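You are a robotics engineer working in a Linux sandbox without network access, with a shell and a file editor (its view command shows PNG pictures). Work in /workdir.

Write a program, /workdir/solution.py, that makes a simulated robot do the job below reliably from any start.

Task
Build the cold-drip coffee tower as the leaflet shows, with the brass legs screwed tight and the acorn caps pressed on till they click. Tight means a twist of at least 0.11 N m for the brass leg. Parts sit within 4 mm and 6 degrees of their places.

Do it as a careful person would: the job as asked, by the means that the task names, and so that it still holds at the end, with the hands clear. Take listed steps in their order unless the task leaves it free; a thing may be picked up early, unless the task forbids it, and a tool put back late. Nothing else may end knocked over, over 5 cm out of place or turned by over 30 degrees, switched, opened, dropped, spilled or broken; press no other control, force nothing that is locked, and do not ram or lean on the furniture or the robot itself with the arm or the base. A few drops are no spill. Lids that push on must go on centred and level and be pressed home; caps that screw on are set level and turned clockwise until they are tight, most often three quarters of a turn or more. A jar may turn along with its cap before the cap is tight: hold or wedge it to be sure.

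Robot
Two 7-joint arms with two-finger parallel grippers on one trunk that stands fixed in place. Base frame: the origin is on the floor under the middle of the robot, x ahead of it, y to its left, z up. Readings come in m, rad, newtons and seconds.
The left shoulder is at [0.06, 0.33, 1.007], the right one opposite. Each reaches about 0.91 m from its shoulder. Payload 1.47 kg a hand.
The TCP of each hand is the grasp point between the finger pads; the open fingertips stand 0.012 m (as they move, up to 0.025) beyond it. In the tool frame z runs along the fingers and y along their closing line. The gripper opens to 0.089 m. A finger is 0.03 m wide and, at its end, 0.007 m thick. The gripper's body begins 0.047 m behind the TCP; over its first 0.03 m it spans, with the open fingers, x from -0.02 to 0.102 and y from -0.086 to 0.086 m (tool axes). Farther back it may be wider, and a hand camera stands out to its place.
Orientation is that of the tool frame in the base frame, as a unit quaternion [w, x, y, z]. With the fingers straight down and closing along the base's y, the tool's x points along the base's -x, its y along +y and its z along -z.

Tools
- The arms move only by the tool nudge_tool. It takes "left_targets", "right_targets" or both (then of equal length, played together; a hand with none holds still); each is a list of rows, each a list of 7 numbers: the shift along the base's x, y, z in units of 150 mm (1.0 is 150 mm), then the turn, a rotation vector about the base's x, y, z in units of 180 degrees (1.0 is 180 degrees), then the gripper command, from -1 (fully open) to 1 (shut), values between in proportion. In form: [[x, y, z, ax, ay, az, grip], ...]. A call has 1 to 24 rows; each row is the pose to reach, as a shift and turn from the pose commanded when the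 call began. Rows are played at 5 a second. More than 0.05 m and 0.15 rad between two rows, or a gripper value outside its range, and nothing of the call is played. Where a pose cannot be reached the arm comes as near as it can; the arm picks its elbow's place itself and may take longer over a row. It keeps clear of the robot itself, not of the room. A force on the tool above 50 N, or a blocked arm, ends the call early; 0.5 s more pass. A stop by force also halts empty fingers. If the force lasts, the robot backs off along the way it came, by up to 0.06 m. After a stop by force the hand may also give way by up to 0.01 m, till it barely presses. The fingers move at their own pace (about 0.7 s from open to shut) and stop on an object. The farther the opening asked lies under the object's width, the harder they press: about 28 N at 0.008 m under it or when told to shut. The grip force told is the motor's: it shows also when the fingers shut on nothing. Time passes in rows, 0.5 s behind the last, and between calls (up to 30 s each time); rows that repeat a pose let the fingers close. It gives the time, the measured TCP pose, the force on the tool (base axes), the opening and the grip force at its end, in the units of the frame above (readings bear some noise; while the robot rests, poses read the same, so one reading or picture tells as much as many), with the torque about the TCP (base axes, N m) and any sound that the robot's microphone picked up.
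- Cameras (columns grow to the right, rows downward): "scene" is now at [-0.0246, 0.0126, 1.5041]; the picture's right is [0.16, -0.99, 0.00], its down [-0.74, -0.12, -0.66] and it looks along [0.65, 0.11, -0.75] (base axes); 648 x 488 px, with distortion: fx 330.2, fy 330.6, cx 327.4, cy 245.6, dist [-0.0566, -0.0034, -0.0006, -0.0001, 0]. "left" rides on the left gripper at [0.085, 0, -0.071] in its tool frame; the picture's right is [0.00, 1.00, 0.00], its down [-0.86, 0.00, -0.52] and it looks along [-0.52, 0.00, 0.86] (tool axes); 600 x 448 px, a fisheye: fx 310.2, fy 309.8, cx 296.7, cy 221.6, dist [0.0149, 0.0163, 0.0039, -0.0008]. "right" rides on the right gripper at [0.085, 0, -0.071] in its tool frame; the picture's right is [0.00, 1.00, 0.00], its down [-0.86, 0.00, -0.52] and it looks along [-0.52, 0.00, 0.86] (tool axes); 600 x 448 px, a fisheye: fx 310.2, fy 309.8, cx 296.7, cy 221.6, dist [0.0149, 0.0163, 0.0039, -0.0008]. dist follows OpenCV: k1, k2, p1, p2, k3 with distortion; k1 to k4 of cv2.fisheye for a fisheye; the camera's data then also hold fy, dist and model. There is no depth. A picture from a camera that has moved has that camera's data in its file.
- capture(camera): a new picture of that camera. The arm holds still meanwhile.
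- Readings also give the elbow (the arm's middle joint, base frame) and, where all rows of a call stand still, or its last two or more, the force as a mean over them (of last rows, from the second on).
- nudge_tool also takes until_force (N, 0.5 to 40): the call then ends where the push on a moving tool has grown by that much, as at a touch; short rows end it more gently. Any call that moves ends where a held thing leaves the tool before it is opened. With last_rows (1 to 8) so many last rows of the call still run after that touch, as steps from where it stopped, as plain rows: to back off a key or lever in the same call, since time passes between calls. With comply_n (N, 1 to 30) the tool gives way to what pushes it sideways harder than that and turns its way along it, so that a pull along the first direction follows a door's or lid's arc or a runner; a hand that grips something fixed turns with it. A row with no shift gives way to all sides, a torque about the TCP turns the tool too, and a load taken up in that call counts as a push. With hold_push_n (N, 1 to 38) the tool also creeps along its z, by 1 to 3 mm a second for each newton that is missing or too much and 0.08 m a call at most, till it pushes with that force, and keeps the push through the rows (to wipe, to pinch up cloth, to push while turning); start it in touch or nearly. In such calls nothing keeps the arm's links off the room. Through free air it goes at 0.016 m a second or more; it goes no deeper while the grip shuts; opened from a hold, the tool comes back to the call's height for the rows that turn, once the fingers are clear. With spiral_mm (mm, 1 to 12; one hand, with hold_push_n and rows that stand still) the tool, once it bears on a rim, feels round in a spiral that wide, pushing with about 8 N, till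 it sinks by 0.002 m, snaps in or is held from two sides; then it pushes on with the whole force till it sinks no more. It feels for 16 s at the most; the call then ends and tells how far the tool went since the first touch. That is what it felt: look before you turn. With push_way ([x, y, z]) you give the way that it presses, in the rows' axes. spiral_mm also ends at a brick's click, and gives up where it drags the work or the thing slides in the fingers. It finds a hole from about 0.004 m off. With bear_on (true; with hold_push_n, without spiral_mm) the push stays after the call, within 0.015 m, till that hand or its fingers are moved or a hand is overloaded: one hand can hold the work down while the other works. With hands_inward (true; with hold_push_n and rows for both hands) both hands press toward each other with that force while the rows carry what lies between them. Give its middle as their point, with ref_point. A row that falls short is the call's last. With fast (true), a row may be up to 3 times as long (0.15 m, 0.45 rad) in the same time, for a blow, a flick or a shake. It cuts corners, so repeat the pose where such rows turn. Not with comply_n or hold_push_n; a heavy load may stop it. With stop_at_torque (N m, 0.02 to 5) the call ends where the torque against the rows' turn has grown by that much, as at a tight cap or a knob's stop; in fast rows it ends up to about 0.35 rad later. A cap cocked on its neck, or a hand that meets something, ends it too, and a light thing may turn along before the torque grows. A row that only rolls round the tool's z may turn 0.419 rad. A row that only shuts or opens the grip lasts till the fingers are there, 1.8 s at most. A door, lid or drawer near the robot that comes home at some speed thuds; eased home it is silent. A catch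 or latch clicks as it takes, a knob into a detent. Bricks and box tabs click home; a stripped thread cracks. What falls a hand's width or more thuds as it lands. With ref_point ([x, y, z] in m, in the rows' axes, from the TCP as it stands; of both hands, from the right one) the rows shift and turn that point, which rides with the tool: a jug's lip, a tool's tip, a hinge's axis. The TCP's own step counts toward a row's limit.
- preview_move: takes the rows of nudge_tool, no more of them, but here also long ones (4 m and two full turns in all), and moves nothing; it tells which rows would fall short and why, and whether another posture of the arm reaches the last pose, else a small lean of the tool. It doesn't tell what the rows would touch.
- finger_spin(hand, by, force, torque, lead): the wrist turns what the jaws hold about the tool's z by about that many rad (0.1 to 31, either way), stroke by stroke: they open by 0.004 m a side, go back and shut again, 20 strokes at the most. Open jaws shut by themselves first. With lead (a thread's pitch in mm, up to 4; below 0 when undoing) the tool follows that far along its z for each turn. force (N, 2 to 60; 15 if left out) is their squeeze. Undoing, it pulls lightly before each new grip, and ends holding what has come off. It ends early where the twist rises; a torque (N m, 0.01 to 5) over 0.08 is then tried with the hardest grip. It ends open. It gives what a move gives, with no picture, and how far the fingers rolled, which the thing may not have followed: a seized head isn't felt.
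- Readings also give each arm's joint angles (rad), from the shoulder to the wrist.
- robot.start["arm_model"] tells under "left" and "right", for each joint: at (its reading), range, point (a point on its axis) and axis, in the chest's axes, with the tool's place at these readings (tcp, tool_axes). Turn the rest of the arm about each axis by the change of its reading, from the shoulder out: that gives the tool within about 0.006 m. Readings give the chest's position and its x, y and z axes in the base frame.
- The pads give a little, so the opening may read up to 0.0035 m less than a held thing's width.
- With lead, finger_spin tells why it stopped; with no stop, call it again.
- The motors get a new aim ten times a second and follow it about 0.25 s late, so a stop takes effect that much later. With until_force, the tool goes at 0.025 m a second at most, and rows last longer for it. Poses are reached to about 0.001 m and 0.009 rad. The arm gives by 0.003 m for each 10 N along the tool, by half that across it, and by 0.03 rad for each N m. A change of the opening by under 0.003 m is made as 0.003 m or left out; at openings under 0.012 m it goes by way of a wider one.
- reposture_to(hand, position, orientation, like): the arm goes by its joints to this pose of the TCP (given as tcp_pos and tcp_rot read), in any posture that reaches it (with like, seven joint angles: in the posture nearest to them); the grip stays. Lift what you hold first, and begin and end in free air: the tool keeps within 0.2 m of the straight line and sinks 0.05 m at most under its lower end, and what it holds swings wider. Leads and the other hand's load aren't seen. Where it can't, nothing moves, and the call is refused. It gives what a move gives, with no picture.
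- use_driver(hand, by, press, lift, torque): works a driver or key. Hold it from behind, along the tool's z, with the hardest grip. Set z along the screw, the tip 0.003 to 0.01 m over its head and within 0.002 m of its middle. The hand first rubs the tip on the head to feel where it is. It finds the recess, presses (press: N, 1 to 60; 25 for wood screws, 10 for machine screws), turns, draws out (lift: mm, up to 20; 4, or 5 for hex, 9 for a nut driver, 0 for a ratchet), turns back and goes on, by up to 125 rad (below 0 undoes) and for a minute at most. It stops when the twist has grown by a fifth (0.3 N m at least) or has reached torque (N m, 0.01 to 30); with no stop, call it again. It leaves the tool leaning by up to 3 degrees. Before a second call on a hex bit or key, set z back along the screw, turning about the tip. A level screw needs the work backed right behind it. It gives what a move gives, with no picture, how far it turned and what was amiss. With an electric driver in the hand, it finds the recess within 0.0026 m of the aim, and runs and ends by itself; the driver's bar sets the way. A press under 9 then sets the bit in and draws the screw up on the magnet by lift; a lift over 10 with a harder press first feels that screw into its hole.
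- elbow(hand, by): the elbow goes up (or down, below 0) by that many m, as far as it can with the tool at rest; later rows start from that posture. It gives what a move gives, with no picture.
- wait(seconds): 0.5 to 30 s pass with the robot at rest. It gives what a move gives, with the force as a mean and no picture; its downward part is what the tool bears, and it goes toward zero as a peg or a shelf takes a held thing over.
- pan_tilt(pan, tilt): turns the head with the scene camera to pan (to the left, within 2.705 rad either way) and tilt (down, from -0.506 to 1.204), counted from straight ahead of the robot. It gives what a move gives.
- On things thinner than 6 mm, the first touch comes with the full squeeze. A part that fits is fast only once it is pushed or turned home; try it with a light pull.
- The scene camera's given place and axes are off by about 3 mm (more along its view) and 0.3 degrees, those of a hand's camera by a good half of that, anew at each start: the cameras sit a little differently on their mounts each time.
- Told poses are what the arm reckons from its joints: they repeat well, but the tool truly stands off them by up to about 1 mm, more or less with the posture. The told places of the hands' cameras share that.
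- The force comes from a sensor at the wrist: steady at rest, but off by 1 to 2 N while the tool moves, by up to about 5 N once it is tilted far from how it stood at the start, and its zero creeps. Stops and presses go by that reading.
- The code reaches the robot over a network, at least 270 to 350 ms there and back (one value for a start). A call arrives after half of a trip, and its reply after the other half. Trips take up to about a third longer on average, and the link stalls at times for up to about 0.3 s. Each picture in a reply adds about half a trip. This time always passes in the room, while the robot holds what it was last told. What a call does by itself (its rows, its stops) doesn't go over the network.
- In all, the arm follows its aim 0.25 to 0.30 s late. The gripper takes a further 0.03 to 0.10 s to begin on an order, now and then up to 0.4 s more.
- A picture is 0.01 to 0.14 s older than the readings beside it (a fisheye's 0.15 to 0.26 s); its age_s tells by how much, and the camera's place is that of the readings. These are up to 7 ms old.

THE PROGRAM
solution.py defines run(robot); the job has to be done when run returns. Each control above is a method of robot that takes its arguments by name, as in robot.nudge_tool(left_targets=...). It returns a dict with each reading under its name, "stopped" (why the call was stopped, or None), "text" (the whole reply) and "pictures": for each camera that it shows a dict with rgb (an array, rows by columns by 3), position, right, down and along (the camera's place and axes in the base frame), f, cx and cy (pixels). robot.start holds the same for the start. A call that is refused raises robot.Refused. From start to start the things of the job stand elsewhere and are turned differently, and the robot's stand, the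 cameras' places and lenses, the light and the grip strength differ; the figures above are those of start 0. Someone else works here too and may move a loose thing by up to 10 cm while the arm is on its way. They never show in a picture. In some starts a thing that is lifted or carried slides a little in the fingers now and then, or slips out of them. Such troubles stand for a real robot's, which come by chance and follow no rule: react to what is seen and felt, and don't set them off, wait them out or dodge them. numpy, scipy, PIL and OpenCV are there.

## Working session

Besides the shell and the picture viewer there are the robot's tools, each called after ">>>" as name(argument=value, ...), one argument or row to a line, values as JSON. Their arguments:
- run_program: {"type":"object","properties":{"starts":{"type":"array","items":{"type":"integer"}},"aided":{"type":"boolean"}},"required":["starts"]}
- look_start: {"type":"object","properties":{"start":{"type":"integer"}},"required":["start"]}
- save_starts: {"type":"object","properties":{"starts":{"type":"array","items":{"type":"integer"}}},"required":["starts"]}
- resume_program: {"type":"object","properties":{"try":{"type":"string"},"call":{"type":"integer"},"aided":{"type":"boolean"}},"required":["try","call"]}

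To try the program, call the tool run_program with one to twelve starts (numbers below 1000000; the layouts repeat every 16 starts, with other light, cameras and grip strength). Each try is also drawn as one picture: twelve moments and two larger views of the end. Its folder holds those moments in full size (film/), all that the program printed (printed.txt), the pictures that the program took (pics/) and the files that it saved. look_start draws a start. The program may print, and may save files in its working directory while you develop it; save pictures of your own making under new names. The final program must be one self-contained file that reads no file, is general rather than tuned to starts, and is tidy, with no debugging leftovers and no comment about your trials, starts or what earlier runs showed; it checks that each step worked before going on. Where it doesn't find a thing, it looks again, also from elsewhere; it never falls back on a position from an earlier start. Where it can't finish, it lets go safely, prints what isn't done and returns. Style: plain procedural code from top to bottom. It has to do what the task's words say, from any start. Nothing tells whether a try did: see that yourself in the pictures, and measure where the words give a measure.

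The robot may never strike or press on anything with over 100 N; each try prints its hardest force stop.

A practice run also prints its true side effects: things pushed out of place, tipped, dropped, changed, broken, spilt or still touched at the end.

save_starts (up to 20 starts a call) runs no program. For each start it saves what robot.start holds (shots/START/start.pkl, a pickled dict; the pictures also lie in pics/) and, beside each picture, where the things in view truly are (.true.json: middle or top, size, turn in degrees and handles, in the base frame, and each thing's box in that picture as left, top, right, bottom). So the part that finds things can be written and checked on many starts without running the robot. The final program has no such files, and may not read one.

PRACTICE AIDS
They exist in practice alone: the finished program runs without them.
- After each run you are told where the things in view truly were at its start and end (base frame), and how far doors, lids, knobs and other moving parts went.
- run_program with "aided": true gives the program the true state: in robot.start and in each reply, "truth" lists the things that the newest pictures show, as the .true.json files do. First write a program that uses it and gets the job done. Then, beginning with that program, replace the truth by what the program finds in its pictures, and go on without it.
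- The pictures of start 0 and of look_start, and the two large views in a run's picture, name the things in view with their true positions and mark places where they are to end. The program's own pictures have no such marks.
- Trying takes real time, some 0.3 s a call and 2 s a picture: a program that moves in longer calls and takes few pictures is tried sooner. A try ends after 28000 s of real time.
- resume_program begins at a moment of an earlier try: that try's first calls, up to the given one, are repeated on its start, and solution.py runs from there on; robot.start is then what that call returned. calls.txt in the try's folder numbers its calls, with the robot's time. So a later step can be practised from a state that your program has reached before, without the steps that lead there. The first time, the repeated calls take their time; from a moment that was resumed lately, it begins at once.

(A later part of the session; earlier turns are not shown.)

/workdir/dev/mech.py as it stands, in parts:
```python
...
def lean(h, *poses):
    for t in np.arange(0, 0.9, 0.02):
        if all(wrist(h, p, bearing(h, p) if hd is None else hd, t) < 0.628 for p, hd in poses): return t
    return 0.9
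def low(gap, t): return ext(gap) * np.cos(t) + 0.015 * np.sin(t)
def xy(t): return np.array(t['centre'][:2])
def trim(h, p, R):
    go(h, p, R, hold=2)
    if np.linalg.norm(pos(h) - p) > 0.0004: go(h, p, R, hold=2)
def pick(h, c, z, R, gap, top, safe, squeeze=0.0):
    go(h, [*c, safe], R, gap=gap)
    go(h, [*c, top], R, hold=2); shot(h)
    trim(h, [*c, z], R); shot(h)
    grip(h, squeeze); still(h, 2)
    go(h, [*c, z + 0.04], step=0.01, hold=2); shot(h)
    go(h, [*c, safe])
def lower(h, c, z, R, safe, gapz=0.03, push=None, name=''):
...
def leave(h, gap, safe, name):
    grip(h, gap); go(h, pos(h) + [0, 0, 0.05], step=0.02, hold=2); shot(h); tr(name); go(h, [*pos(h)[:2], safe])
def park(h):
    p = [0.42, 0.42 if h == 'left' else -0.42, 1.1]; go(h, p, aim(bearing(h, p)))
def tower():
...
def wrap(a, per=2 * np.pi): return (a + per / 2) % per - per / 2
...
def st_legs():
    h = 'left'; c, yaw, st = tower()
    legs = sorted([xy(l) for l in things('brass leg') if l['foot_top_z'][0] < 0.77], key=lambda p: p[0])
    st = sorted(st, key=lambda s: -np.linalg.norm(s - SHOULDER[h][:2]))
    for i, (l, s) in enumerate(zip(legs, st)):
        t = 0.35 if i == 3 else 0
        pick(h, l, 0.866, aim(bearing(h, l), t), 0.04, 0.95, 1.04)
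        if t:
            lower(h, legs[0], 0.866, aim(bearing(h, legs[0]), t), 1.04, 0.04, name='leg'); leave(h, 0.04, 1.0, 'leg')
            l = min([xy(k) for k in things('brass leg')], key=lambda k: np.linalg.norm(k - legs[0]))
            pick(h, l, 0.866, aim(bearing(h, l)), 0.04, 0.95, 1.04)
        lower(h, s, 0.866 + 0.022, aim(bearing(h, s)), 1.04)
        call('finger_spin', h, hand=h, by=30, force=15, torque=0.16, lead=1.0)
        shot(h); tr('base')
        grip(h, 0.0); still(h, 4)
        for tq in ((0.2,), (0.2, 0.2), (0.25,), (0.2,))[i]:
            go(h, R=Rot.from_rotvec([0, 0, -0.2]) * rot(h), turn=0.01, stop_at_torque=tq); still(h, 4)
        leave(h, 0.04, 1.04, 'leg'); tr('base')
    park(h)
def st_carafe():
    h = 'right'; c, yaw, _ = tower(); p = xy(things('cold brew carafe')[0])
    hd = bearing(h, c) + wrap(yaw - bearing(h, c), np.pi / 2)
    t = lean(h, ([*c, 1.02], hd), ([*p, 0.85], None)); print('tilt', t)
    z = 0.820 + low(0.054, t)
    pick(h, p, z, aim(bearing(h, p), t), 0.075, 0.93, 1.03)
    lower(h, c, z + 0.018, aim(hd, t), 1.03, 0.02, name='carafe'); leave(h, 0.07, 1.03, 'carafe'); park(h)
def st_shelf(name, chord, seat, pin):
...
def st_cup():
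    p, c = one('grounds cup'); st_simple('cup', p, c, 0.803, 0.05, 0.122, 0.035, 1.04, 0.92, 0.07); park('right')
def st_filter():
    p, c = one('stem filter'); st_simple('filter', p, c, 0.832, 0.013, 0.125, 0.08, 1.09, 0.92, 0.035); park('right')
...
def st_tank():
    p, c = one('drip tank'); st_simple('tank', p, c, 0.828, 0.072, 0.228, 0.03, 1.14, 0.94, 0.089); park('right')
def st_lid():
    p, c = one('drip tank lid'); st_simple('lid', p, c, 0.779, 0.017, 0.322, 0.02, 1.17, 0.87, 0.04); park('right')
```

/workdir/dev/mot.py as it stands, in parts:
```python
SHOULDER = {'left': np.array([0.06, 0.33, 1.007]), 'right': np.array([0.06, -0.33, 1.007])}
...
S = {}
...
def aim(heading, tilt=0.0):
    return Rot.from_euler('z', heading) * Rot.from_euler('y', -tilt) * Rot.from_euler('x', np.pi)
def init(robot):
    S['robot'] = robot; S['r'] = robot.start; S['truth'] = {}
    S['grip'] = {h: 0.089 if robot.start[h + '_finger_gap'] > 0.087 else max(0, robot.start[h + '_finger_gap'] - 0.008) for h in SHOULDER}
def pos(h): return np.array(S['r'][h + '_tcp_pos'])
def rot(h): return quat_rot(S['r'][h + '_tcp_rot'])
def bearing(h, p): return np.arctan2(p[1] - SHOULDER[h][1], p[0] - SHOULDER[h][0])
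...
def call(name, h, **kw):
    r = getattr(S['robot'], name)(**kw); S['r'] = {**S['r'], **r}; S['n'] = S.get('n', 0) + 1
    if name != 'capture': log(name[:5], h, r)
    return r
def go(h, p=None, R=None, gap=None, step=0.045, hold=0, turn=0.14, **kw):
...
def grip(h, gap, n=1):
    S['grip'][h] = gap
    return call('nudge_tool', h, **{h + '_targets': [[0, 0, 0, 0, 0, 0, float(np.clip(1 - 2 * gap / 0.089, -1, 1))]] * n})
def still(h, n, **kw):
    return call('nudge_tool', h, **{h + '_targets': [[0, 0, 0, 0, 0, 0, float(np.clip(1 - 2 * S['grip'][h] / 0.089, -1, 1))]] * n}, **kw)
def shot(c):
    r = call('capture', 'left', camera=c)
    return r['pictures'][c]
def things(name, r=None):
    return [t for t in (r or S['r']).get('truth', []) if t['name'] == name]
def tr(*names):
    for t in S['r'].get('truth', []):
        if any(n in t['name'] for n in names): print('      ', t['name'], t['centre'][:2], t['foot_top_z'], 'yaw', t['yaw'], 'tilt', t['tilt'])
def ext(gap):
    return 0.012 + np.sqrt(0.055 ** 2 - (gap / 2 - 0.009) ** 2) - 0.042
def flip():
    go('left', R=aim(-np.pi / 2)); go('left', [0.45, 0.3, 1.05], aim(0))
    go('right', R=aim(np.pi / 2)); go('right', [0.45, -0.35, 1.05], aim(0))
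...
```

```bash
cd /workdir; cat >> dev/mech.py <<'E'
def rel(h, d, n, **kw):
    g = float(np.clip(1 - 2 * S['grip'][h] / 0.089, -1, 1))
    return call('nudge_tool', h, **{h + '_targets': [[*(float(x) for x in np.array(d) * (i + 1) / n / 0.15), 0, 0, 0, g] for i in range(n)]}, **kw)
def st_drag():
    h='left'; c,yaw,st=tower()
    P=sorted([xy(l) for l in things('black post')],key=lambda p:p[0]); L=sorted([xy(l) for l in things('brass leg')],key=lambda p:p[0])
    to=np.array([(P[0][0]+L[0][0])/2+0.06,c[1]]); d=to-c; u=d/np.linalg.norm(d)
    p=c+u*0.018; R=aim(bearing(h,c))
    go(h,[*p,0.90],R,gap=0.0); go(h,[*p,0.815],R,hold=2)
    go(h,[*p,0.776+ext(0)],R,step=0.002,until_force=3)
    for k in range(2): rel(h,[*((d+u*0.01)/2),0],24,hold_push_n=6)
    go(h,pos(h)+[0.005,0,0.2]); shot('scene'); tr('base'); print(to)
def st_simple(name, p, c, tip, width, rise, gapz, safe, top, opening, push=0):
    h = 'right'; up=max(top+0.03,0.99)
    t = lean(h, ([*c, safe], None), ([*p, up], None)); print(name, 'tilt', t)
    z = tip + low(width, t); R=aim(bearing(h, p), t)
    if pos(h)[2]>up+0.02: m=np.array([0.5,-0.2]); go(h,[*m,pos(h)[2]],aim(bearing(h,m),t),gap=opening)
    pick(h, p, z, R, opening, top, up)
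    m=np.array([0.5,-0.2]); go(h,[*m,safe],aim(bearing(h,m),t))
    lower(h, c, z + rise, aim(bearing(h, c), t), safe, gapz, name=name)
    if push: push(h,z+rise,c,t)
    leave(h, opening, safe, name)
def push_held(h,z,c,t):
    for f in (10,10,10,10):
        r=rel(h,[0,0,-0.02],20,until_force=f); still(h,3); print('   height over seat', round((pos(h)[2] - z) * 1000, 1))
        if 'click' in r['text'] or S['r'][h+'_contact_force'][2]>30: break
    shot(h); tr('cap')
    for k in range(8):
        if S['r'][h+'_contact_force'][2]<4: break
        rel(h,[0,0,0.0004*S['r'][h+'_contact_force'][2]],2)
def push_tip(h,z,c,t):
    grip(h,0.036); go(h,pos(h)+[0,0,0.035],hold=2); shot(h); tr('cap'); grip(h,0)
    R=rot(h); tip=R.apply([0,0,ext(0)])
    trim(h,np.array([*c,1.045])-tip,R)
    push_held(h,1.028-tip[2],c,t)
    go(h,pos(h)+[0,0,0.02])
def st_posts():
    c, yaw, st = tower()
    P = sorted([xy(l) for l in things('black post') if l['foot_top_z'][0] < 0.77], key=lambda p: p[0])
    S['P']=P
    st = sorted(st, key=lambda s: -np.linalg.norm(s - SHOULDER['right'][:2]))
    for p, s in zip(P, st): st_simple('post', p, s, 0.825, 0.018, 0.14, 0.03, 1.13, 0.93, 0.04)
    park('right')
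def st_caps():
    c, yaw, st = tower(); h='right'
    st = sorted(st, key=lambda s: -np.linalg.norm(s - SHOULDER['right'][:2]))
    for i,s in enumerate(st):
        p=np.array([0.53,-0.19]); go(h,[*p,1.0],aim(bearing(h,p)),gap=0.036); go(h,[*p,0.9],hold=2); shot(h); tr('cap')
        p=min([xy(k) for k in things('acorn cap') if k['centre'][2]<0.8],key=lambda p:p[0])
        st_simple('cap', p, s, 0.763, 0.018, 0.246 + 0.007, 0.015, 1.09, 0.86, 0.036, push=(push_tip,push_held)[i%2])
        park('right')
E
cat dev/geo.py dev/mot.py dev/mech.py > solution.py; cat >> solution.py <<'E'
def run(robot):
    init(robot); flip(); st_drag(); st_legs(); st_carafe(); st_shelf('wide-hole shelf',0.026,0.889,0.032); st_cup(); st_filter(); st_posts()
    st_shelf('narrow-hole shelf',0.0178,0.995,0.022); st_caps(); st_tank(); st_lid(); shot('scene'); print('END')
E
grep -n "st_shelf(" runs/008_start0/solution.py
```

```text
209:def st_shelf(name, chord, seat, pin):
254:    st_legs(); st_carafe(); st_shelf('wide-hole shelf',0.0212,0.889,0.032)
```

```bash
cd /workdir; cat >> dev/mech.py <<'E'
def st_shelf(name, chord, seat, pin):
    h = 'left'; c, yaw, _ = tower(); s = things(name)[0]; p = xy(s)
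    n0 = wrap(np.radians(s['yaw']) + np.pi / 2, np.pi)
    n1 = bearing(h, c) + wrap(yaw + np.pi / 2 - bearing(h, c), np.pi)
    side = -np.pi / 2 if n1 - bearing(h, c) > 0 else np.pi / 2
    off = (0.065 + chord) / 2; w = 0.065 - chord
    z = 0.780 + ext(w); safe = z + seat + pin + 0.04 - 0.779
    pick(h, p - off * np.array([np.cos(n0), np.sin(n0)]), z, aim(n0 + side), w + 0.011, 0.89, 0.97)
    shot(h); tr(name); print('off', off, np.linalg.norm(xy(things(name)[0]) - pos(h)[:2]), 0.065 - S['r'][h + '_finger_gap'] / 2)
    off = 0.0645 - S['r'][h + '_finger_gap'] / 2
    go(h, [0.5, 0.36, safe])
    lower(h, c - off * np.array([np.cos(n1), np.sin(n1)]), z + seat - 0.779, aim(n1 + side), safe, pin + 0.008, name=name)
    leave(h, w + 0.009, safe + 0.03, name); park(h)
E
cat dev/geo.py dev/mot.py dev/mech.py > solution.py; cat >> solution.py <<'E'
def run(robot):
    init(robot); flip(); st_drag(); st_legs(); st_carafe(); st_shelf('wide-hole shelf',0.0212,0.889,0.032); st_cup(); st_filter(); st_posts()
    st_shelf('narrow-hole shelf',0.0095,0.995,0.022); st_caps(); st_tank(); st_lid(); shot('scene'); print('END')
E
python3 - <<'E'
import re
s=open('/workdir/solution.py').read()
s=s.replace("by=30, force=15, torque=0.16, lead=1.0)","by=30, force=15, torque=0.16, lead=1.0)\n        if 'twist at the wrist' not in S['r']['text']: call('finger_spin', h, hand=h, by=30, force=15, torque=0.16, lead=1.0)")
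open('/workdir/solution.py','w').write(s)
E
grep -n "finger_spin" runs/008_start0/solution.py; grep -n "finge" runs/008_start0/printed.txt | cut -c1-420 | head -5
```

```text
195:        call('finger_spin', h, hand=h, by=30, force=15, torque=0.16, lead=1.0)
33: 42  127.8 finge l p[623.0, 10.1, 888.6] F[-0.1, 0.0, 0.0] T[0.0, -0.04, -0.01] gap27.6 g0.0 J[0.1, 0.8, 0.6, 1.3, -0.5, 1.2, -2.7]  ['fingers rolled: 18.675', 'strokes: 7']
87: 78  191.5 finge l p[558.0, 267.3, 884.1] F[-0.3, -0.1, -0.2] T[0.02, -0.03, 0.01] gap0.0 g22.6 J[-0.9, 1.7, 2.0, 1.9, -1.6, 2.0, -3.1] the jaws are shut, and hold nothing ['fingers rolled: 0.0', 'strokes: 0']
145:118  258.1 finge l p[553.5, 269.2, 884.8] F[-0.3, -0.4, -0.1] T[0.05, -0.05, 0.01] gap0.0 g22.7 J[-0.9, 1.7, 2.0, 1.9, -1.5, 2.0, -3.1] the jaws are shut, and hold nothing ['fingers rolled: 0.0', 'strokes: 0']
235:185  371.4 finge l p[542.6, 278.7, 904.3] F[-0.2, -0.6, 0.1] T[0.09, -0.03, 0.0] gap0.0 g22.7 J[-0.8, 1.8, 2.2, 1.9, -1.6, 2.3, -3.1] the jaws are shut, and hold nothing ['fingers rolled: 0.0', 'strokes: 0']
```

>>> run_program(
  starts=[5],
  aided=true,
)

```text
start 5: the program crashed; ended at 999 s after 379 calls; force stops 0; side effects: none; picture: runs/011_start5/film.png
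truly, at the start (base frame, m): coffee tower base middle [0.633, 0.114, 0.77], turned -146.0 degrees; wide-hole shelf middle [0.525, 0.456, 0.785], turned -89.0 degrees; narrow-hole shelf middle [0.689, 0.459, 0.785], turned -89.0 degrees; black post middle [0.469, -0.092, 0.819], turned -84.0 degrees; black post middle [0.549, -0.083, 0.819], turned -84.0 degrees; black post middle [0.628, -0.074, 0.819], turned -84.0 degrees; black post middle [0.708, -0.065, 0.819], turned -84.0 degrees; cold brew carafe middle [0.493, -0.268, 0.801], turned -84.0 degrees; grounds cup middle [0.604, -0.266, 0.795], turned -84.0 degrees; stem filter middle [0.54, -0.186, 0.802], turned -84.0 degrees; drip tank middle [0.722, -0.24, 0.811], turned -84.0 degrees; drip tank lid middle [0.674, -0.144, 0.777], turned -84.0 degrees; brass leg middle [0.49, 0.32, 0.832], turned -89.0 degrees; brass leg middle [0.57, 0.321, 0.832], turned -89.0 degrees; brass leg middle [0.65, 0.323, 0.832], turned -89.0 degrees; brass leg middle [0.73, 0.324, 0.832], turned -89.0 degrees
truly, at the end (base frame, m): coffee tower base middle [0.537, 0.116, 0.77], turned -146.0 degrees; wide-hole shelf middle [0.538, 0.116, 0.895], turned -146.0 degrees; narrow-hole shelf middle [0.538, 0.115, 1.002], turned -146.0 degrees; black post middle [0.559, 0.188, 0.959], turned -66.0 degrees; black post middle [0.612, 0.108, 0.959], turned -72.0 degrees; black post middle [0.463, 0.123, 0.959], turned -59.0 degrees; black post middle [0.516, 0.043, 0.959], turned -72.0 degrees; cold brew carafe middle [0.537, 0.117, 0.819], turned -60.0 degrees; grounds cup middle [0.529, -0.244, 0.795], turned -84.0 degrees; stem filter middle [0.536, 0.116, 0.824], turned -79.0 degrees; drip tank middle [0.722, -0.24, 0.811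], turned -84.0 degrees; drip tank lid middle [0.674, -0.144, 0.777], turned -84.0 degrees; brass leg middle [0.612, 0.108, 0.85], turned -107.0 degrees; brass leg middle [0.516, 0.043, 0.85], turned -115.0 degrees; brass leg middle [0.559, 0.188, 0.85], turned -104.0 degrees; brass leg middle [0.554, 0.32, 0.8], turned -90.0 degrees
] gap47.3 g27.7 J[0.2, 0.0, 0.1, 1.8, -0.0, 1.3, 1.0]  
   height over seat 4.7
       narrow-hole shelf [0.538, 0.115] [0.996, 1.008] yaw -146.0 tilt 0
367  981.2 nudge l p[515.3, 149.3, 1022.2] F[-1.7, 1.2, 7.7] T[-0.09, -0.05, -0.03] gap47.3 g27.8 J[0.2, 0.0, 0.1, 1.8, -0.0, 1.3, 1.0]  ['the left tool went since the first touch: [0.0003, 0.0003, -0.0001]']
368  982.7 nudge l p[515.3, 149.3, 1022.2] F[-1.7, 0.9, 7.8] T[-0.05, -0.07, -0.03] gap47.3 g27.9 J[0.2, 0.0, 0.1, 1.8, -0.0, 1.3, 1.0]  
   height over seat 4.5
369  984.5 nudge l p[515.4, 149.0, 1022.2] F[-0.9, 0.5, 1.3] T[0.0, -0.02, -0.02] gap47.3 g28.2 J[0.2, 0.0, 0.1, 1.8, -0.0, 1.3, 1.0] stopped in row 5 (left hand): the force on the tool changed by as much as was asked | now lies on the row's line, as far along as the tool got 
370  986.2 nudge l p[514.2, 149.1, 1022.2] F[-0.6, 0.3, 0.5] T[-0.07, -0.07, 0.0] gap47.3 g27.7 J[0.2, 0.0, 0.1, 1.8, -0.0, 1.3, 1.0]  
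   height over seat 4.5
371  987.5 nudge l p[514.2, 149.0, 1022.3] F[-0.3, 0.1, 0.9] T[-0.01, -0.08, 0.0] gap64.5 g0.1 J[0.2, 0.0, 0.1, 1.8, -0.0, 1.3, 1.0]  
372  989.4 nudge l p[514.6, 149.1, 1072.4] F[-0.7, 0.3, 0.8] T[-0.04, -0.13, 0.0] gap64.5 g0.0 J[0.2, 0.0, 0.1, 1.7, -0.0, 1.4, 1.0]  
       narrow-hole shelf [0.538, 0.115] [0.996, 1.008] yaw -146.0 tilt 0
374  991.1 nudge l p[514.7, 149.5, 1109.3] F[-0.9, 0.2, 0.2] T[-0.03, -0.15, -0.01] gap64.5 g0.1 J[0.2, 0.0, 0.2, 1.6, -0.0, 1.5, 1.0]  
375  993.5 nudge l p[419.5, 419.9, 1099.8] F[-0.5, -0.2, 0.5] T[0.03, -0.1, 0.0] gap64.5 g0.1 J[0.0, -0.4, -0.2, 2.0, -0.1, 1.5, 0.1]  
377  996.4 nudge r p[530.7, -189.1, 1000.1] F[-0.4, 0.2, 0.2] T[-0.04, -0.06, -0.02] gap36.5 g0.2 J[0.5, 0.1, -0.2, 1.9, 0.0, 1.2, -0.0]  
378  998.5 nudge r p[529.2, -190.6, 899.3] F[-0.5, 0.0, 0.0] T[-0.01, -0.08, -0.01] gap36.5 g0.0 J[0.5, 0.1, -0.2, 2.1, 0.0, 0.9, -0.0]  
Traceback (most recent call last):
  File "solution.py", line 321, in run
    st_shelf('narrow-hole shelf',0.0095,0.995,0.022); st_caps(); st_tank(); st_lid(); shot('scene'); print('END')
                                                      ~~~~~~~^^
  File "solution.py", line 303, in st_caps
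    p=min([xy(k) for k in things('acorn cap') if k['centre'][2]<0.8],key=lambda p:p[0])
ValueError: min() iterable argument is empty
```

```bash
cd /workdir; sed 's/stopped in row \([0-9]*\) ([a-z]* hand): the force on the tool changed by as much as was asked.*/STOP\1/; s/ J\[[^]]*\]//' runs/011_start5/printed.txt | cut -c1-230 | sed -n 12,175p | grep -v "^ *coffee\|brass leg \[0.[67]"
```

```text
[0.5395 0.114 ]
 14   38.4 nudge l p[489.8, 320.4, 1039.9] F[-0.4, 0.3, 0.1] T[-0.05, -0.08, -0.01] gap40.0 g0.0  
 15   40.1 nudge l p[490.4, 319.9, 950.1] F[-0.3, 0.5, 0.1] T[-0.08, -0.04, 0.0] gap40.0 g0.0  
 17   42.5 nudge l p[490.4, 320.4, 866.2] F[-0.1, 0.6, -0.1] T[-0.1, -0.03, 0.0] gap40.0 g0.0  
 18   44.1 nudge l p[490.5, 319.4, 866.2] F[0.0, 0.1, -0.1] T[-0.02, -0.01, 0.0] gap40.0 g0.0  
 20   46.0 nudge l p[490.5, 319.4, 866.2] F[-0.2, 0.2, -0.2] T[-0.05, -0.02, 0.0] gap18.1 g27.7  
 21   47.3 nudge l p[490.5, 319.4, 866.2] F[-0.1, 0.2, -0.2] T[-0.04, -0.02, 0.0] gap18.1 g27.7  
 22   49.4 nudge l p[489.5, 320.3, 906.0] F[-0.5, 0.3, -1.5] T[-0.05, -0.08, -0.01] gap18.1 g27.6  
 24   51.5 nudge l p[489.9, 320.2, 1039.5] F[-0.6, -0.2, -1.1] T[0.02, -0.1, -0.02] gap18.1 g27.5  
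 25   53.8 nudge l p[613.3, 107.4, 1039.6] F[-0.2, 0.1, -1.0] T[-0.01, -0.04, 0.0] gap18.1 g27.8  
 26   55.8 nudge l p[612.6, 107.2, 918.1] F[-0.1, 0.4, -1.1] T[-0.05, -0.03, 0.0] gap18.1 g27.8  
 27   57.2 nudge l p[612.8, 108.5, 918.2] F[-0.3, 0.3, -1.0] T[-0.04, -0.06, 0.0] gap18.1 g27.6  
 29   62.2 nudge l p[613.9, 106.8, 888.6] F[0.6, 0.0, -1.6] T[-0.04, -0.11, -0.01] gap18.1 g27.9 STOP18
 30   63.7 nudge l p[613.9, 106.8, 888.6] F[0.1, 0.3, -2.8] T[-0.05, -0.12, -0.01] gap18.1 g28.2  
   height over seat 0.6
 31  123.8 finge l p[613.4, 107.1, 884.9] F[-0.3, 0.2, 0.3] T[-0.03, -0.05, -0.01] gap28.1 g0.1  ['fingers rolled: 18.5', 'strokes: 7']
 32  166.2 finge l p[613.2, 107.1, 884.7] F[-0.1, 0.2, 0.3] T[-0.01, -0.02, -0.01] gap27.5 g0.0 the twist at the wrist rose to the torque asked for ['fingers rolled: 6.667', 'strokes: 5']
 34  168.0 nudge l p[613.2, 107.1, 884.7] F[-0.4, 0.2, 0.4] T[-0.02, -0.06, 0.0] gap17.5 g28.1  
 35  169.7 nudge l p[613.2, 107.1, 884.7] F[-0.3, 0.2, 0.2] T[-0.01, -0.05, -0.02] gap17.5 g28.0  
 36  171.3 nudge l p[613.2, 107.1, 884.7] F[-0.3, 0.2, 0.3] T[-0.03, -0.04, 0.0] gap17.5 g28.1 stopped in row 3 (left hand): the torque grew by the amount asked | is now the measured one 
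 37  172.9 nudge l p[613.2, 107.1, 884.7] F[-0.2, 0.1, 0.3] T[0.0, -0.04, -0.05] gap17.5 g27.8  
 38  174.3 nudge l p[613.2, 107.1, 884.7] F[-0.4, 0.0, 0.1] T[0.01, -0.06, -0.02] gap39.7 g0.0  
 39  176.2 nudge l p[612.8, 107.4, 934.8] F[-0.4, 0.0, -0.2] T[0.01, -0.07, -0.01] gap39.7 g0.1  
       brass leg [0.57, 0.321] [0.761, 0.903] yaw -89.0 tilt 0
 41  178.4 nudge l p[612.7, 107.6, 1039.3] F[-0.4, 0.2, -0.2] T[-0.02, -0.07, -0.02] gap39.7 g0.0  
 42  180.4 nudge l p[569.8, 320.4, 1040.3] F[-0.1, 0.1, 0.5] T[0.0, 0.0, 0.0] gap39.7 g0.2  
 43  182.4 nudge l p[570.5, 321.0, 950.0] F[-0.5, 0.5, -0.1] T[-0.06, -0.08, -0.01] gap39.7 g0.2  
 45  184.8 nudge l p[569.8, 321.2, 866.6] F[-0.5, 0.3, 0.5] T[-0.03, -0.08, 0.0] gap39.7 g0.0  
 46  186.3 nudge l p[569.8, 321.1, 865.8] F[-0.3, 0.5, 0.4] T[-0.05, -0.05, 0.0] gap39.7 g0.1  
 48  188.5 nudge l p[570.9, 321.1, 865.9] F[-0.3, 0.0, 0.2] T[0.01, -0.07, -0.01] gap18.1 g27.8  
 49  189.9 nudge l p[570.9, 321.1, 865.9] F[-0.4, 0.1, 0.3] T[0.01, -0.09, -0.01] gap18.1 g27.9  
 50  192.3 nudge l p[569.8, 320.7, 906.1] F[-0.6, -0.1, -1.0] T[0.02, -0.1, -0.01] gap18.1 g27.6  
 52  194.4 nudge l p[569.4, 321.3, 1039.6] F[-0.3, 0.1, -1.3] T[0.01, -0.05, -0.02] gap18.1 g28.0  
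 53  196.7 nudge l p[517.4, 42.4, 1040.2] F[0.3, 0.2, -1.0] T[-0.01, 0.03, 0.0] gap18.1 g27.4  
 54  198.6 nudge l p[516.5, 43.7, 917.6] F[-0.7, 0.3, -1.0] T[-0.04, -0.13, -0.01] gap18.1 g27.1  
 55  200.1 nudge l p[516.9, 42.3, 918.1] F[-0.1, 0.3, -1.1] T[-0.03, -0.02, -0.01] gap18.1 g27.9  
 57  205.0 nudge l p[516.5, 42.2, 888.3] F[0.7, -0.8, -2.1] T[-0.02, -0.03, -0.01] gap18.1 g27.7 STOP17
 58  206.5 nudge l p[516.6, 42.2, 888.4] F[0.1, -0.4, -2.7] T[-0.02, -0.03, -0.02] gap18.1 g27.7  
   height over seat 0.4
 59  268.1 finge l p[515.9, 42.5, 885.7] F[0.0, -0.1, 0.0] T[0.03, -0.01, 0.0] gap27.5 g0.0  ['fingers rolled: 19.024', 'strokes: 7']
 60  302.2 finge l p[515.9, 43.2, 885.0] F[-0.4, 0.2, 0.1] T[-0.03, -0.07, 0.0] gap27.5 g0.1 the twist at the wrist rose to the torque asked for ['fingers rolled: 5.376', 'strokes: 4']
 62  304.1 nudge l p[515.9, 43.2, 885.0] F[-0.3, 0.2, 0.2] T[-0.04, -0.05, 0.0] gap17.3 g28.2  
 63  305.9 nudge l p[515.9, 43.2, 885.0] F[-0.6, 0.1, 0.2] T[-0.02, -0.1, 0.0] gap17.3 g28.1  
 64  307.5 nudge l p[515.9, 43.2, 885.0] F[-0.4, 0.0, 0.3] T[0.02, -0.06, -0.05] gap17.3 g28.0 stopped in row 3 (left hand): the torque grew by the amount asked | is now the measured one 
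 65  309.2 nudge l p[515.9, 43.2, 885.0] F[-0.4, 0.0, 0.3] T[0.01, -0.08, -0.05] gap17.3 g27.7  
 66  312.6 nudge l p[515.9, 43.2, 885.0] F[-0.3, 0.2, 0.3] T[-0.01, -0.06, -0.1] gap17.3 g27.8 stopped in row 9 (left hand): the torque grew by the amount asked | is now the measured one 
 67  314.3 nudge l p[515.9, 43.2, 885.0] F[-0.3, 0.3, 0.2] T[-0.03, -0.06, -0.1] gap17.3 g27.6  
 68  315.7 nudge l p[515.9, 43.2, 885.0] F[-0.3, 0.3, 0.3] T[-0.03, -0.05, 0.0] gap39.7 g0.0  
 69  317.7 nudge l p[515.4, 42.8, 934.9] F[-0.3, -0.1, 0.1] T[0.03, -0.06, -0.01] gap39.7 g0.1  
       brass leg [0.515, 0.043] [0.779, 0.921] yaw -115.0 tilt 0
 71  319.9 nudge l p[515.9, 43.0, 1039.2] F[0.0, 0.1, -0.2] T[0.0, 0.0, -0.01] gap39.7 g0.1  
 72  324.8 nudge l p[650.7, 323.1, 1041.0] F[-0.1, 0.0, 0.9] T[0.01, -0.03, -0.02] gap39.7 g0.1  
 73  326.7 nudge l p[649.3, 323.6, 949.5] F[-0.6, -0.3, 0.2] T[0.06, -0.09, -0.01] gap39.7 g0.1  
 75  329.1 nudge l p[650.0, 322.5, 865.7] F[-0.5, 0.0, 0.1] T[0.01, -0.08, -0.01] gap39.7 g0.1  
 76  330.6 nudge l p[649.9, 323.5, 866.1] F[-0.3, -0.1, 0.6] T[0.02, -0.05, 0.0] gap39.7 g0.1  
 78  332.4 nudge l p[649.9, 323.2, 866.1] F[-0.2, -0.7, 0.4] T[0.01, -0.04, -0.01] gap18.1 g27.5  
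 79  333.8 nudge l p[649.9, 323.3, 866.1] F[-0.1, -0.5, 0.2] T[-0.03, -0.03, -0.01] gap18.1 g28.0  
 80  335.9 nudge l p[650.0, 323.0, 906.6] F[-0.4, -0.5, -0.6] T[0.09, -0.08, -0.01] gap18.1 g28.0  
 82  338.9 nudge l p[650.1, 323.4, 1038.6] F[-0.3, 0.1, -0.8] T[0.0, -0.06, 0.0] gap18.1 g28.1  
 83  341.5 nudge l p[559.4, 186.3, 1040.6] F[-0.4, 0.0, -0.6] T[0.01, -0.07, -0.02] gap18.1 g27.8  
 84  343.4 nudge l p[558.9, 186.7, 918.7] F[-0.1, -0.1, -0.8] T[0.02, -0.03, -0.02] gap18.1 g27.7  
 85  344.9 nudge l p[560.1, 187.9, 918.1] F[-0.2, -0.3, -0.7] T[0.05, -0.04, -0.01] gap18.1 g27.9  
 87  350.0 nudge l p[559.0, 187.6, 888.3] F[0.1, -0.1, 0.8] T[0.05, 0.0, -0.01] gap18.1 g28.0 STOP18
 88  351.6 nudge l p[559.0, 187.6, 888.3] F[0.1, -0.1, 0.5] T[0.06, 0.01, 0.0] gap18.1 g28.1  
   height over seat 0.3
 89  412.9 finge l p[559.0, 187.8, 885.1] F[-0.5, -0.1, 0.4] T[0.03, -0.09, 0.0] gap28.1 g0.0  ['fingers rolled: 19.024', 'strokes: 7']
 90  455.7 finge l p[559.3, 187.8, 884.3] F[-0.4, 0.0, 0.4] T[0.01, -0.07, 0.0] gap27.5 g0.0 the twist at the wrist rose to the torque asked for ['fingers rolled: 6.091', 'strokes: 5']
 92  457.6 nudge l p[559.3, 187.8, 884.3] F[-0.4, 0.2, 0.2] T[-0.02, -0.07, 0.01] gap17.5 g27.6  
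 93  459.4 nudge l p[559.3, 187.8, 884.3] F[-0.3, -0.1, 0.3] T[0.02, -0.05, -0.01] gap17.5 g28.0  
 94  465.6 nudge l p[559.4, 187.5, 884.3] F[0.0, 0.3, 0.5] T[-0.02, -0.02, 0.03] gap17.3 g27.6 stopped in row 21 (left hand): the torque grew by the amount asked | is now the measured one 
 95  467.3 nudge l p[559.4, 187.5, 884.3] F[-0.1, 0.2, 0.4] T[-0.02, -0.02, 0.01] gap17.3 g28.2  
 96  468.6 nudge l p[559.4, 187.5, 884.3] F[-0.2, 0.2, 0.4] T[-0.02, -0.03, 0.01] gap39.7 g0.1  
 97  470.5 nudge l p[559.2, 187.5, 934.8] F[-0.3, 0.1, 0.5] T[0.01, -0.05, 0.0] gap39.7 g0.1  
       brass leg [0.516, 0.043] [0.779, 0.921] yaw -115.0 tilt 0
       brass leg [0.559, 0.188] [0.779, 0.921] yaw -104.0 tilt 0
 99  472.5 nudge l p[559.4, 187.7, 1039.0] F[-0.2, 0.4, -0.2] T[-0.04, -0.04, 0.0] gap39.7 g0.0  
100  475.4 nudge l p[729.8, 322.8, 1040.1] F[-0.4, 0.3, 0.1] T[-0.03, -0.05, -0.01] gap39.7 g0.0  
101  478.1 nudge l p[730.1, 325.3, 950.3] F[-0.4, 0.3, 0.3] T[-0.02, -0.05, 0.0] gap39.7 g0.0  
103  480.4 nudge l p[729.8, 323.3, 866.3] F[-0.4, -0.2, 0.6] T[0.04, -0.04, 0.01] gap39.7 g0.0  
104  482.0 nudge l p[729.6, 324.3, 866.4] F[0.1, 0.0, 0.6] T[0.01, 0.02, 0.0] gap39.7 g0.0  
106  484.1 nudge l p[729.6, 324.3, 866.3] F[0.0, 0.0, 0.5] T[0.03, 0.01, 0.01] gap18.1 g28.6  
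107  485.4 nudge l p[729.6, 324.3, 866.3] F[0.1, 0.1, 0.6] T[0.02, 0.03, 0.0] gap18.1 g27.9  
108  487.6 nudge l p[730.3, 323.8, 906.0] F[-0.3, -0.1, -0.7] T[0.03, -0.02, 0.0] gap18.1 g28.0  
110  489.9 nudge l p[730.1, 323.9, 1039.9] F[-0.6, 0.5, -0.4] T[-0.05, -0.07, -0.03] gap18.1 g28.1  
111  492.1 nudge l p[489.8, 320.7, 1039.6] F[-0.3, -0.1, -0.5] T[0.03, -0.03, 0.01] gap18.1 g27.5  
112  494.0 nudge l p[489.9, 320.1, 906.0] F[-0.4, 0.2, -0.3] T[-0.01, -0.03, -0.01] gap18.1 g28.1  
114  497.1 nudge l p[490.1, 319.7, 896.2] F[-0.1, -0.1, 0.3] T[0.01, -0.04, 0.01] gap18.1 g27.9 STOP8
115  498.6 nudge l p[490.2, 319.7, 896.2] F[-0.4, -0.1, 0.4] T[0.02, -0.04, 0.01] gap18.1 g28.0  
   height over seat 30.2
       brass leg [0.516, 0.043] [0.779, 0.921] yaw -115.0 tilt 0
       brass leg [0.559, 0.188] [0.779, 0.921] yaw -104.0 tilt 0
       brass leg [0.49, 0.32] [0.791, 0.933] yaw -90.0 tilt 1
117  516.8 nudge l p[489.0, 318.1, 894.6] F[2.3, 1.5, 8.1] T[0.14, -0.18, 0.01] gap17.5 g28.0  ['the left tool went since the first touch: [-0.002, -0.0018, -0.0014]']
118  518.3 nudge l p[489.2, 318.2, 894.6] F[2.1, 1.5, 8.3] T[0.13, -0.15, 0.02] gap17.5 g27.7  
   height over seat 28.6
119  519.9 nudge l p[489.4, 318.2, 894.5] F[-0.6, 0.4, 0.6] T[-0.02, 0.06, -0.02] gap17.5 g28.1 STOP4
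120  521.5 nudge l p[489.4, 318.2, 894.5] F[-0.5, 0.1, 0.5] T[0.02, 0.03, 0.01] gap17.5 g27.7  
   height over seat 28.5
121  523.0 nudge l p[489.4, 318.2, 894.5] F[-0.2, -0.1, 0.4] T[0.02, -0.01, 0.0] gap39.7 g0.0  
122  525.0 nudge l p[489.6, 318.4, 944.2] F[-0.4, -0.1, 0.5] T[0.04, -0.03, 0.01] gap39.7 g0.0  
       brass leg [0.516, 0.043] [0.779, 0.921] yaw -115.0 tilt 0
       brass leg [0.559, 0.188] [0.779, 0.921] yaw -104.0 tilt 0
       brass leg [0.554, 0.32] [0.789, 0.811] yaw -90.0 tilt 90
124  526.9 nudge l p[489.5, 318.6, 1000.6] F[-0.1, 0.4, 0.8] T[-0.04, 0.02, -0.02] gap39.7 g0.0  
125  528.5 nudge l p[554.2, 319.8, 1039.0] F[-0.4, 0.1, 0.8] T[0.01, -0.09, 0.0] gap39.7 g0.0  
126  530.2 nudge l p[553.8, 320.1, 950.2] F[-0.4, 0.2, 0.4] T[-0.01, -0.06, 0.0] gap39.7 g0.0  
128  532.4 nudge l p[554.2, 320.1, 866.9] F[-0.5, 0.3, 0.2] T[-0.03, -0.09, 0.0] gap39.7 g0.1  
129  534.0 nudge l p[554.1, 319.8, 865.6] F[-0.6, 0.0, 0.2] T[0.01, -0.09, 0.0] gap39.7 g0.1  
131  535.9 nudge l p[554.1, 319.8, 865.6] F[-0.6, 0.1, 0.4] T[0.0, -0.09, 0.0] gap0.0 g22.8  
132  537.2 nudge l p[554.1, 319.8, 865.6] F[-0.6, 0.1, 0.3] T[0.0, -0.09, -0.01] gap0.0 g22.5  
133  539.5 nudge l p[554.1, 320.2, 906.5] F[-0.4, 0.2, 0.5] T[-0.01, -0.07, -0.01] gap0.0 g22.6  
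135  541.7 nudge l p[553.9, 320.1, 1039.1] F[-0.2, 0.6, 0.4] T[-0.07, -0.03, 0.0] gap0.0 g22.6  
136  543.7 nudge l p[462.6, 121.7, 1040.6] F[-0.4, 0.3, 0.5] T[-0.02, -0.06, 0.0] gap0.0 g22.2  
137  545.7 nudge l p[463.5, 122.5, 917.3] F[-0.2, -0.1, 0.4] T[0.03, -0.03, 0.01] gap0.0 g22.7  
138  547.2 nudge l p[463.4, 122.7, 918.8] F[-0.4, 0.3, 0.2] T[-0.03, -0.06, 0.01] gap0.0 g22.6  
140  552.4 nudge l p[463.2, 122.5, 883.7] F[-0.3, 0.1, 0.6] T[0.0, -0.04, 0.0] gap0.0 g22.3  
141  554.0 nudge l p[463.3, 122.4, 883.9] F[-0.2, 0.1, 0.5] T[0.0, -0.04, 0.0] gap0.0 g22.5  
   height over seat -4.1
142  556.4 finge l p[463.3, 122.4, 883.9] F[-0.2, 0.1, 0.5] T[0.0, -0.04, 0.01] gap0.0 g22.0 the jaws are shut, and hold nothing ['fingers rolled: 0.0', 'strokes: 0']
143  558.8 finge l p[463.3, 122.4, 883.9] F[-0.3, 0.1, 0.6] T[-0.01, -0.05, 0.01] gap0.0 g23.0 the jaws are shut, and hold nothing ['fingers rolled: 0.0', 'strokes: 0']
145  560.5 nudge l p[463.3, 122.4, 883.9] F[-0.3, 0.2, 0.7] T[-0.02, -0.04, 0.01] gap0.0 g22.3  
146  562.2 nudge l p[463.3, 122.4, 883.9] F[-0.4, 0.2, 0.4] T[-0.03, -0.06, 0.01] gap0.0 g22.8  
147  567.1 nudge l p[463.3, 122.6, 883.9] F[-0.4, 0.1, 0.9] T[0.01, -0.07, 0.01] gap0.0 g22.3  
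148  568.9 nudge l p[463.3, 122.6, 883.9] F[-0.5, 0.1, 0.9] T[0.01, -0.08, 0.0] gap0.0 g22.6  
149  570.4 nudge l p[463.3, 122.6, 883.9] F[-0.2, 0.0, 0.9] T[0.01, -0.04, 0.0] gap40.0 g0.0  
150  572.4 nudge l p[462.6, 122.4, 933.4] F[-0.3, 0.6, 0.2] T[-0.08, -0.06, 0.0] gap40.0 g0.1  
       brass leg [0.516, 0.043] [0.779, 0.921] yaw -115.0 tilt 0
       brass leg [0.559, 0.188] [0.779, 0.921] yaw -104.0 tilt 0
       brass leg [0.554, 0.32] [0.789, 0.811] yaw -90.0 tilt 90
152  574.4 nudge l p[462.4, 122.5, 1039.8] F[-0.6, 0.2, 0.6] T[-0.04, -0.1, -0.02] gap40.0 g0.0  
153  577.0 nudge l p[420.3, 420.4, 1100.7] F[-0.2, 0.0, 0.7] T[0.01, -0.04, 0.01] gap40.0 g0.2  
tilt 0.02
155  579.2 nudge r p[492.7, -267.4, 1030.0] F[-0.8, 0.1, 0.7] T[-0.01, -0.12, -0.02] gap74.8 g0.0  
156  581.1 nudge r p[493.1, -268.5, 929.8] F[-0.7, 0.2, 0.4] T[-0.04, -0.1, -0.03] gap74.8 g0.2  
158  583.3 nudge r p[493.4, -267.9, 843.2] F[-0.6, 0.2, 0.4] T[-0.03, -0.09, -0.02] gap74.8 g0.1  
159  584.9 nudge r p[493.2, -267.9, 841.6] F[-0.7, 0.2, 0.5] T[-0.03, -0.1, -0.02] gap74.8 g0.0  
161  587.5 nudge r p[493.4, -267.7, 843.5] F[0.0, 0.3, 3.8] T[-0.06, -0.01, -0.02] gap51.6 g27.9  
162  588.8 nudge r p[493.4, -267.6, 843.6] F[-1.1, 0.7, 4.2] T[-0.09, -0.18, -0.01] gap51.6 g27.7  
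163  590.9 nudge r p[492.1, -269.3, 880.3] F[-0.7, 0.0, -0.6] T[-0.01, -0.1, -0.02] gap51.6 g28.1  
165  593.4 nudge r p[493.0, -267.5, 1030.1] F[-0.6, 0.1, -0.3] T[-0.01, -0.09, -0.02] gap51.6 g27.5  
166  596.2 nudge r p[538.2, 115.5, 1030.8] F[0.2, -0.8, 0.4] T[0.12, -0.01, -0.02] gap51.6 g27.9  
167  598.4 nudge r p[536.0, 117.2, 879.5] F[-0.8, 0.2, -0.5] T[-0.02, -0.11, -0.02] gap51.3 g27.6  
168  599.9 nudge r p[537.3, 115.4, 880.1] F[-0.7, 0.0, -0.4] T[0.01, -0.1, -0.02] gap51.3 g27.3  
170  603.8 nudge r p[537.1, 116.2, 861.8] F[-0.4, 0.0, 0.7] T[-0.02, -0.13, -0.01] gap51.3 g27.2 STOP12
171  605.3 nudge r p[537.1, 116.3, 861.8] F[-0.6, -0.1, 0.6] T[-0.05, -0.15, -0.01] gap51.3 g27.5  
```

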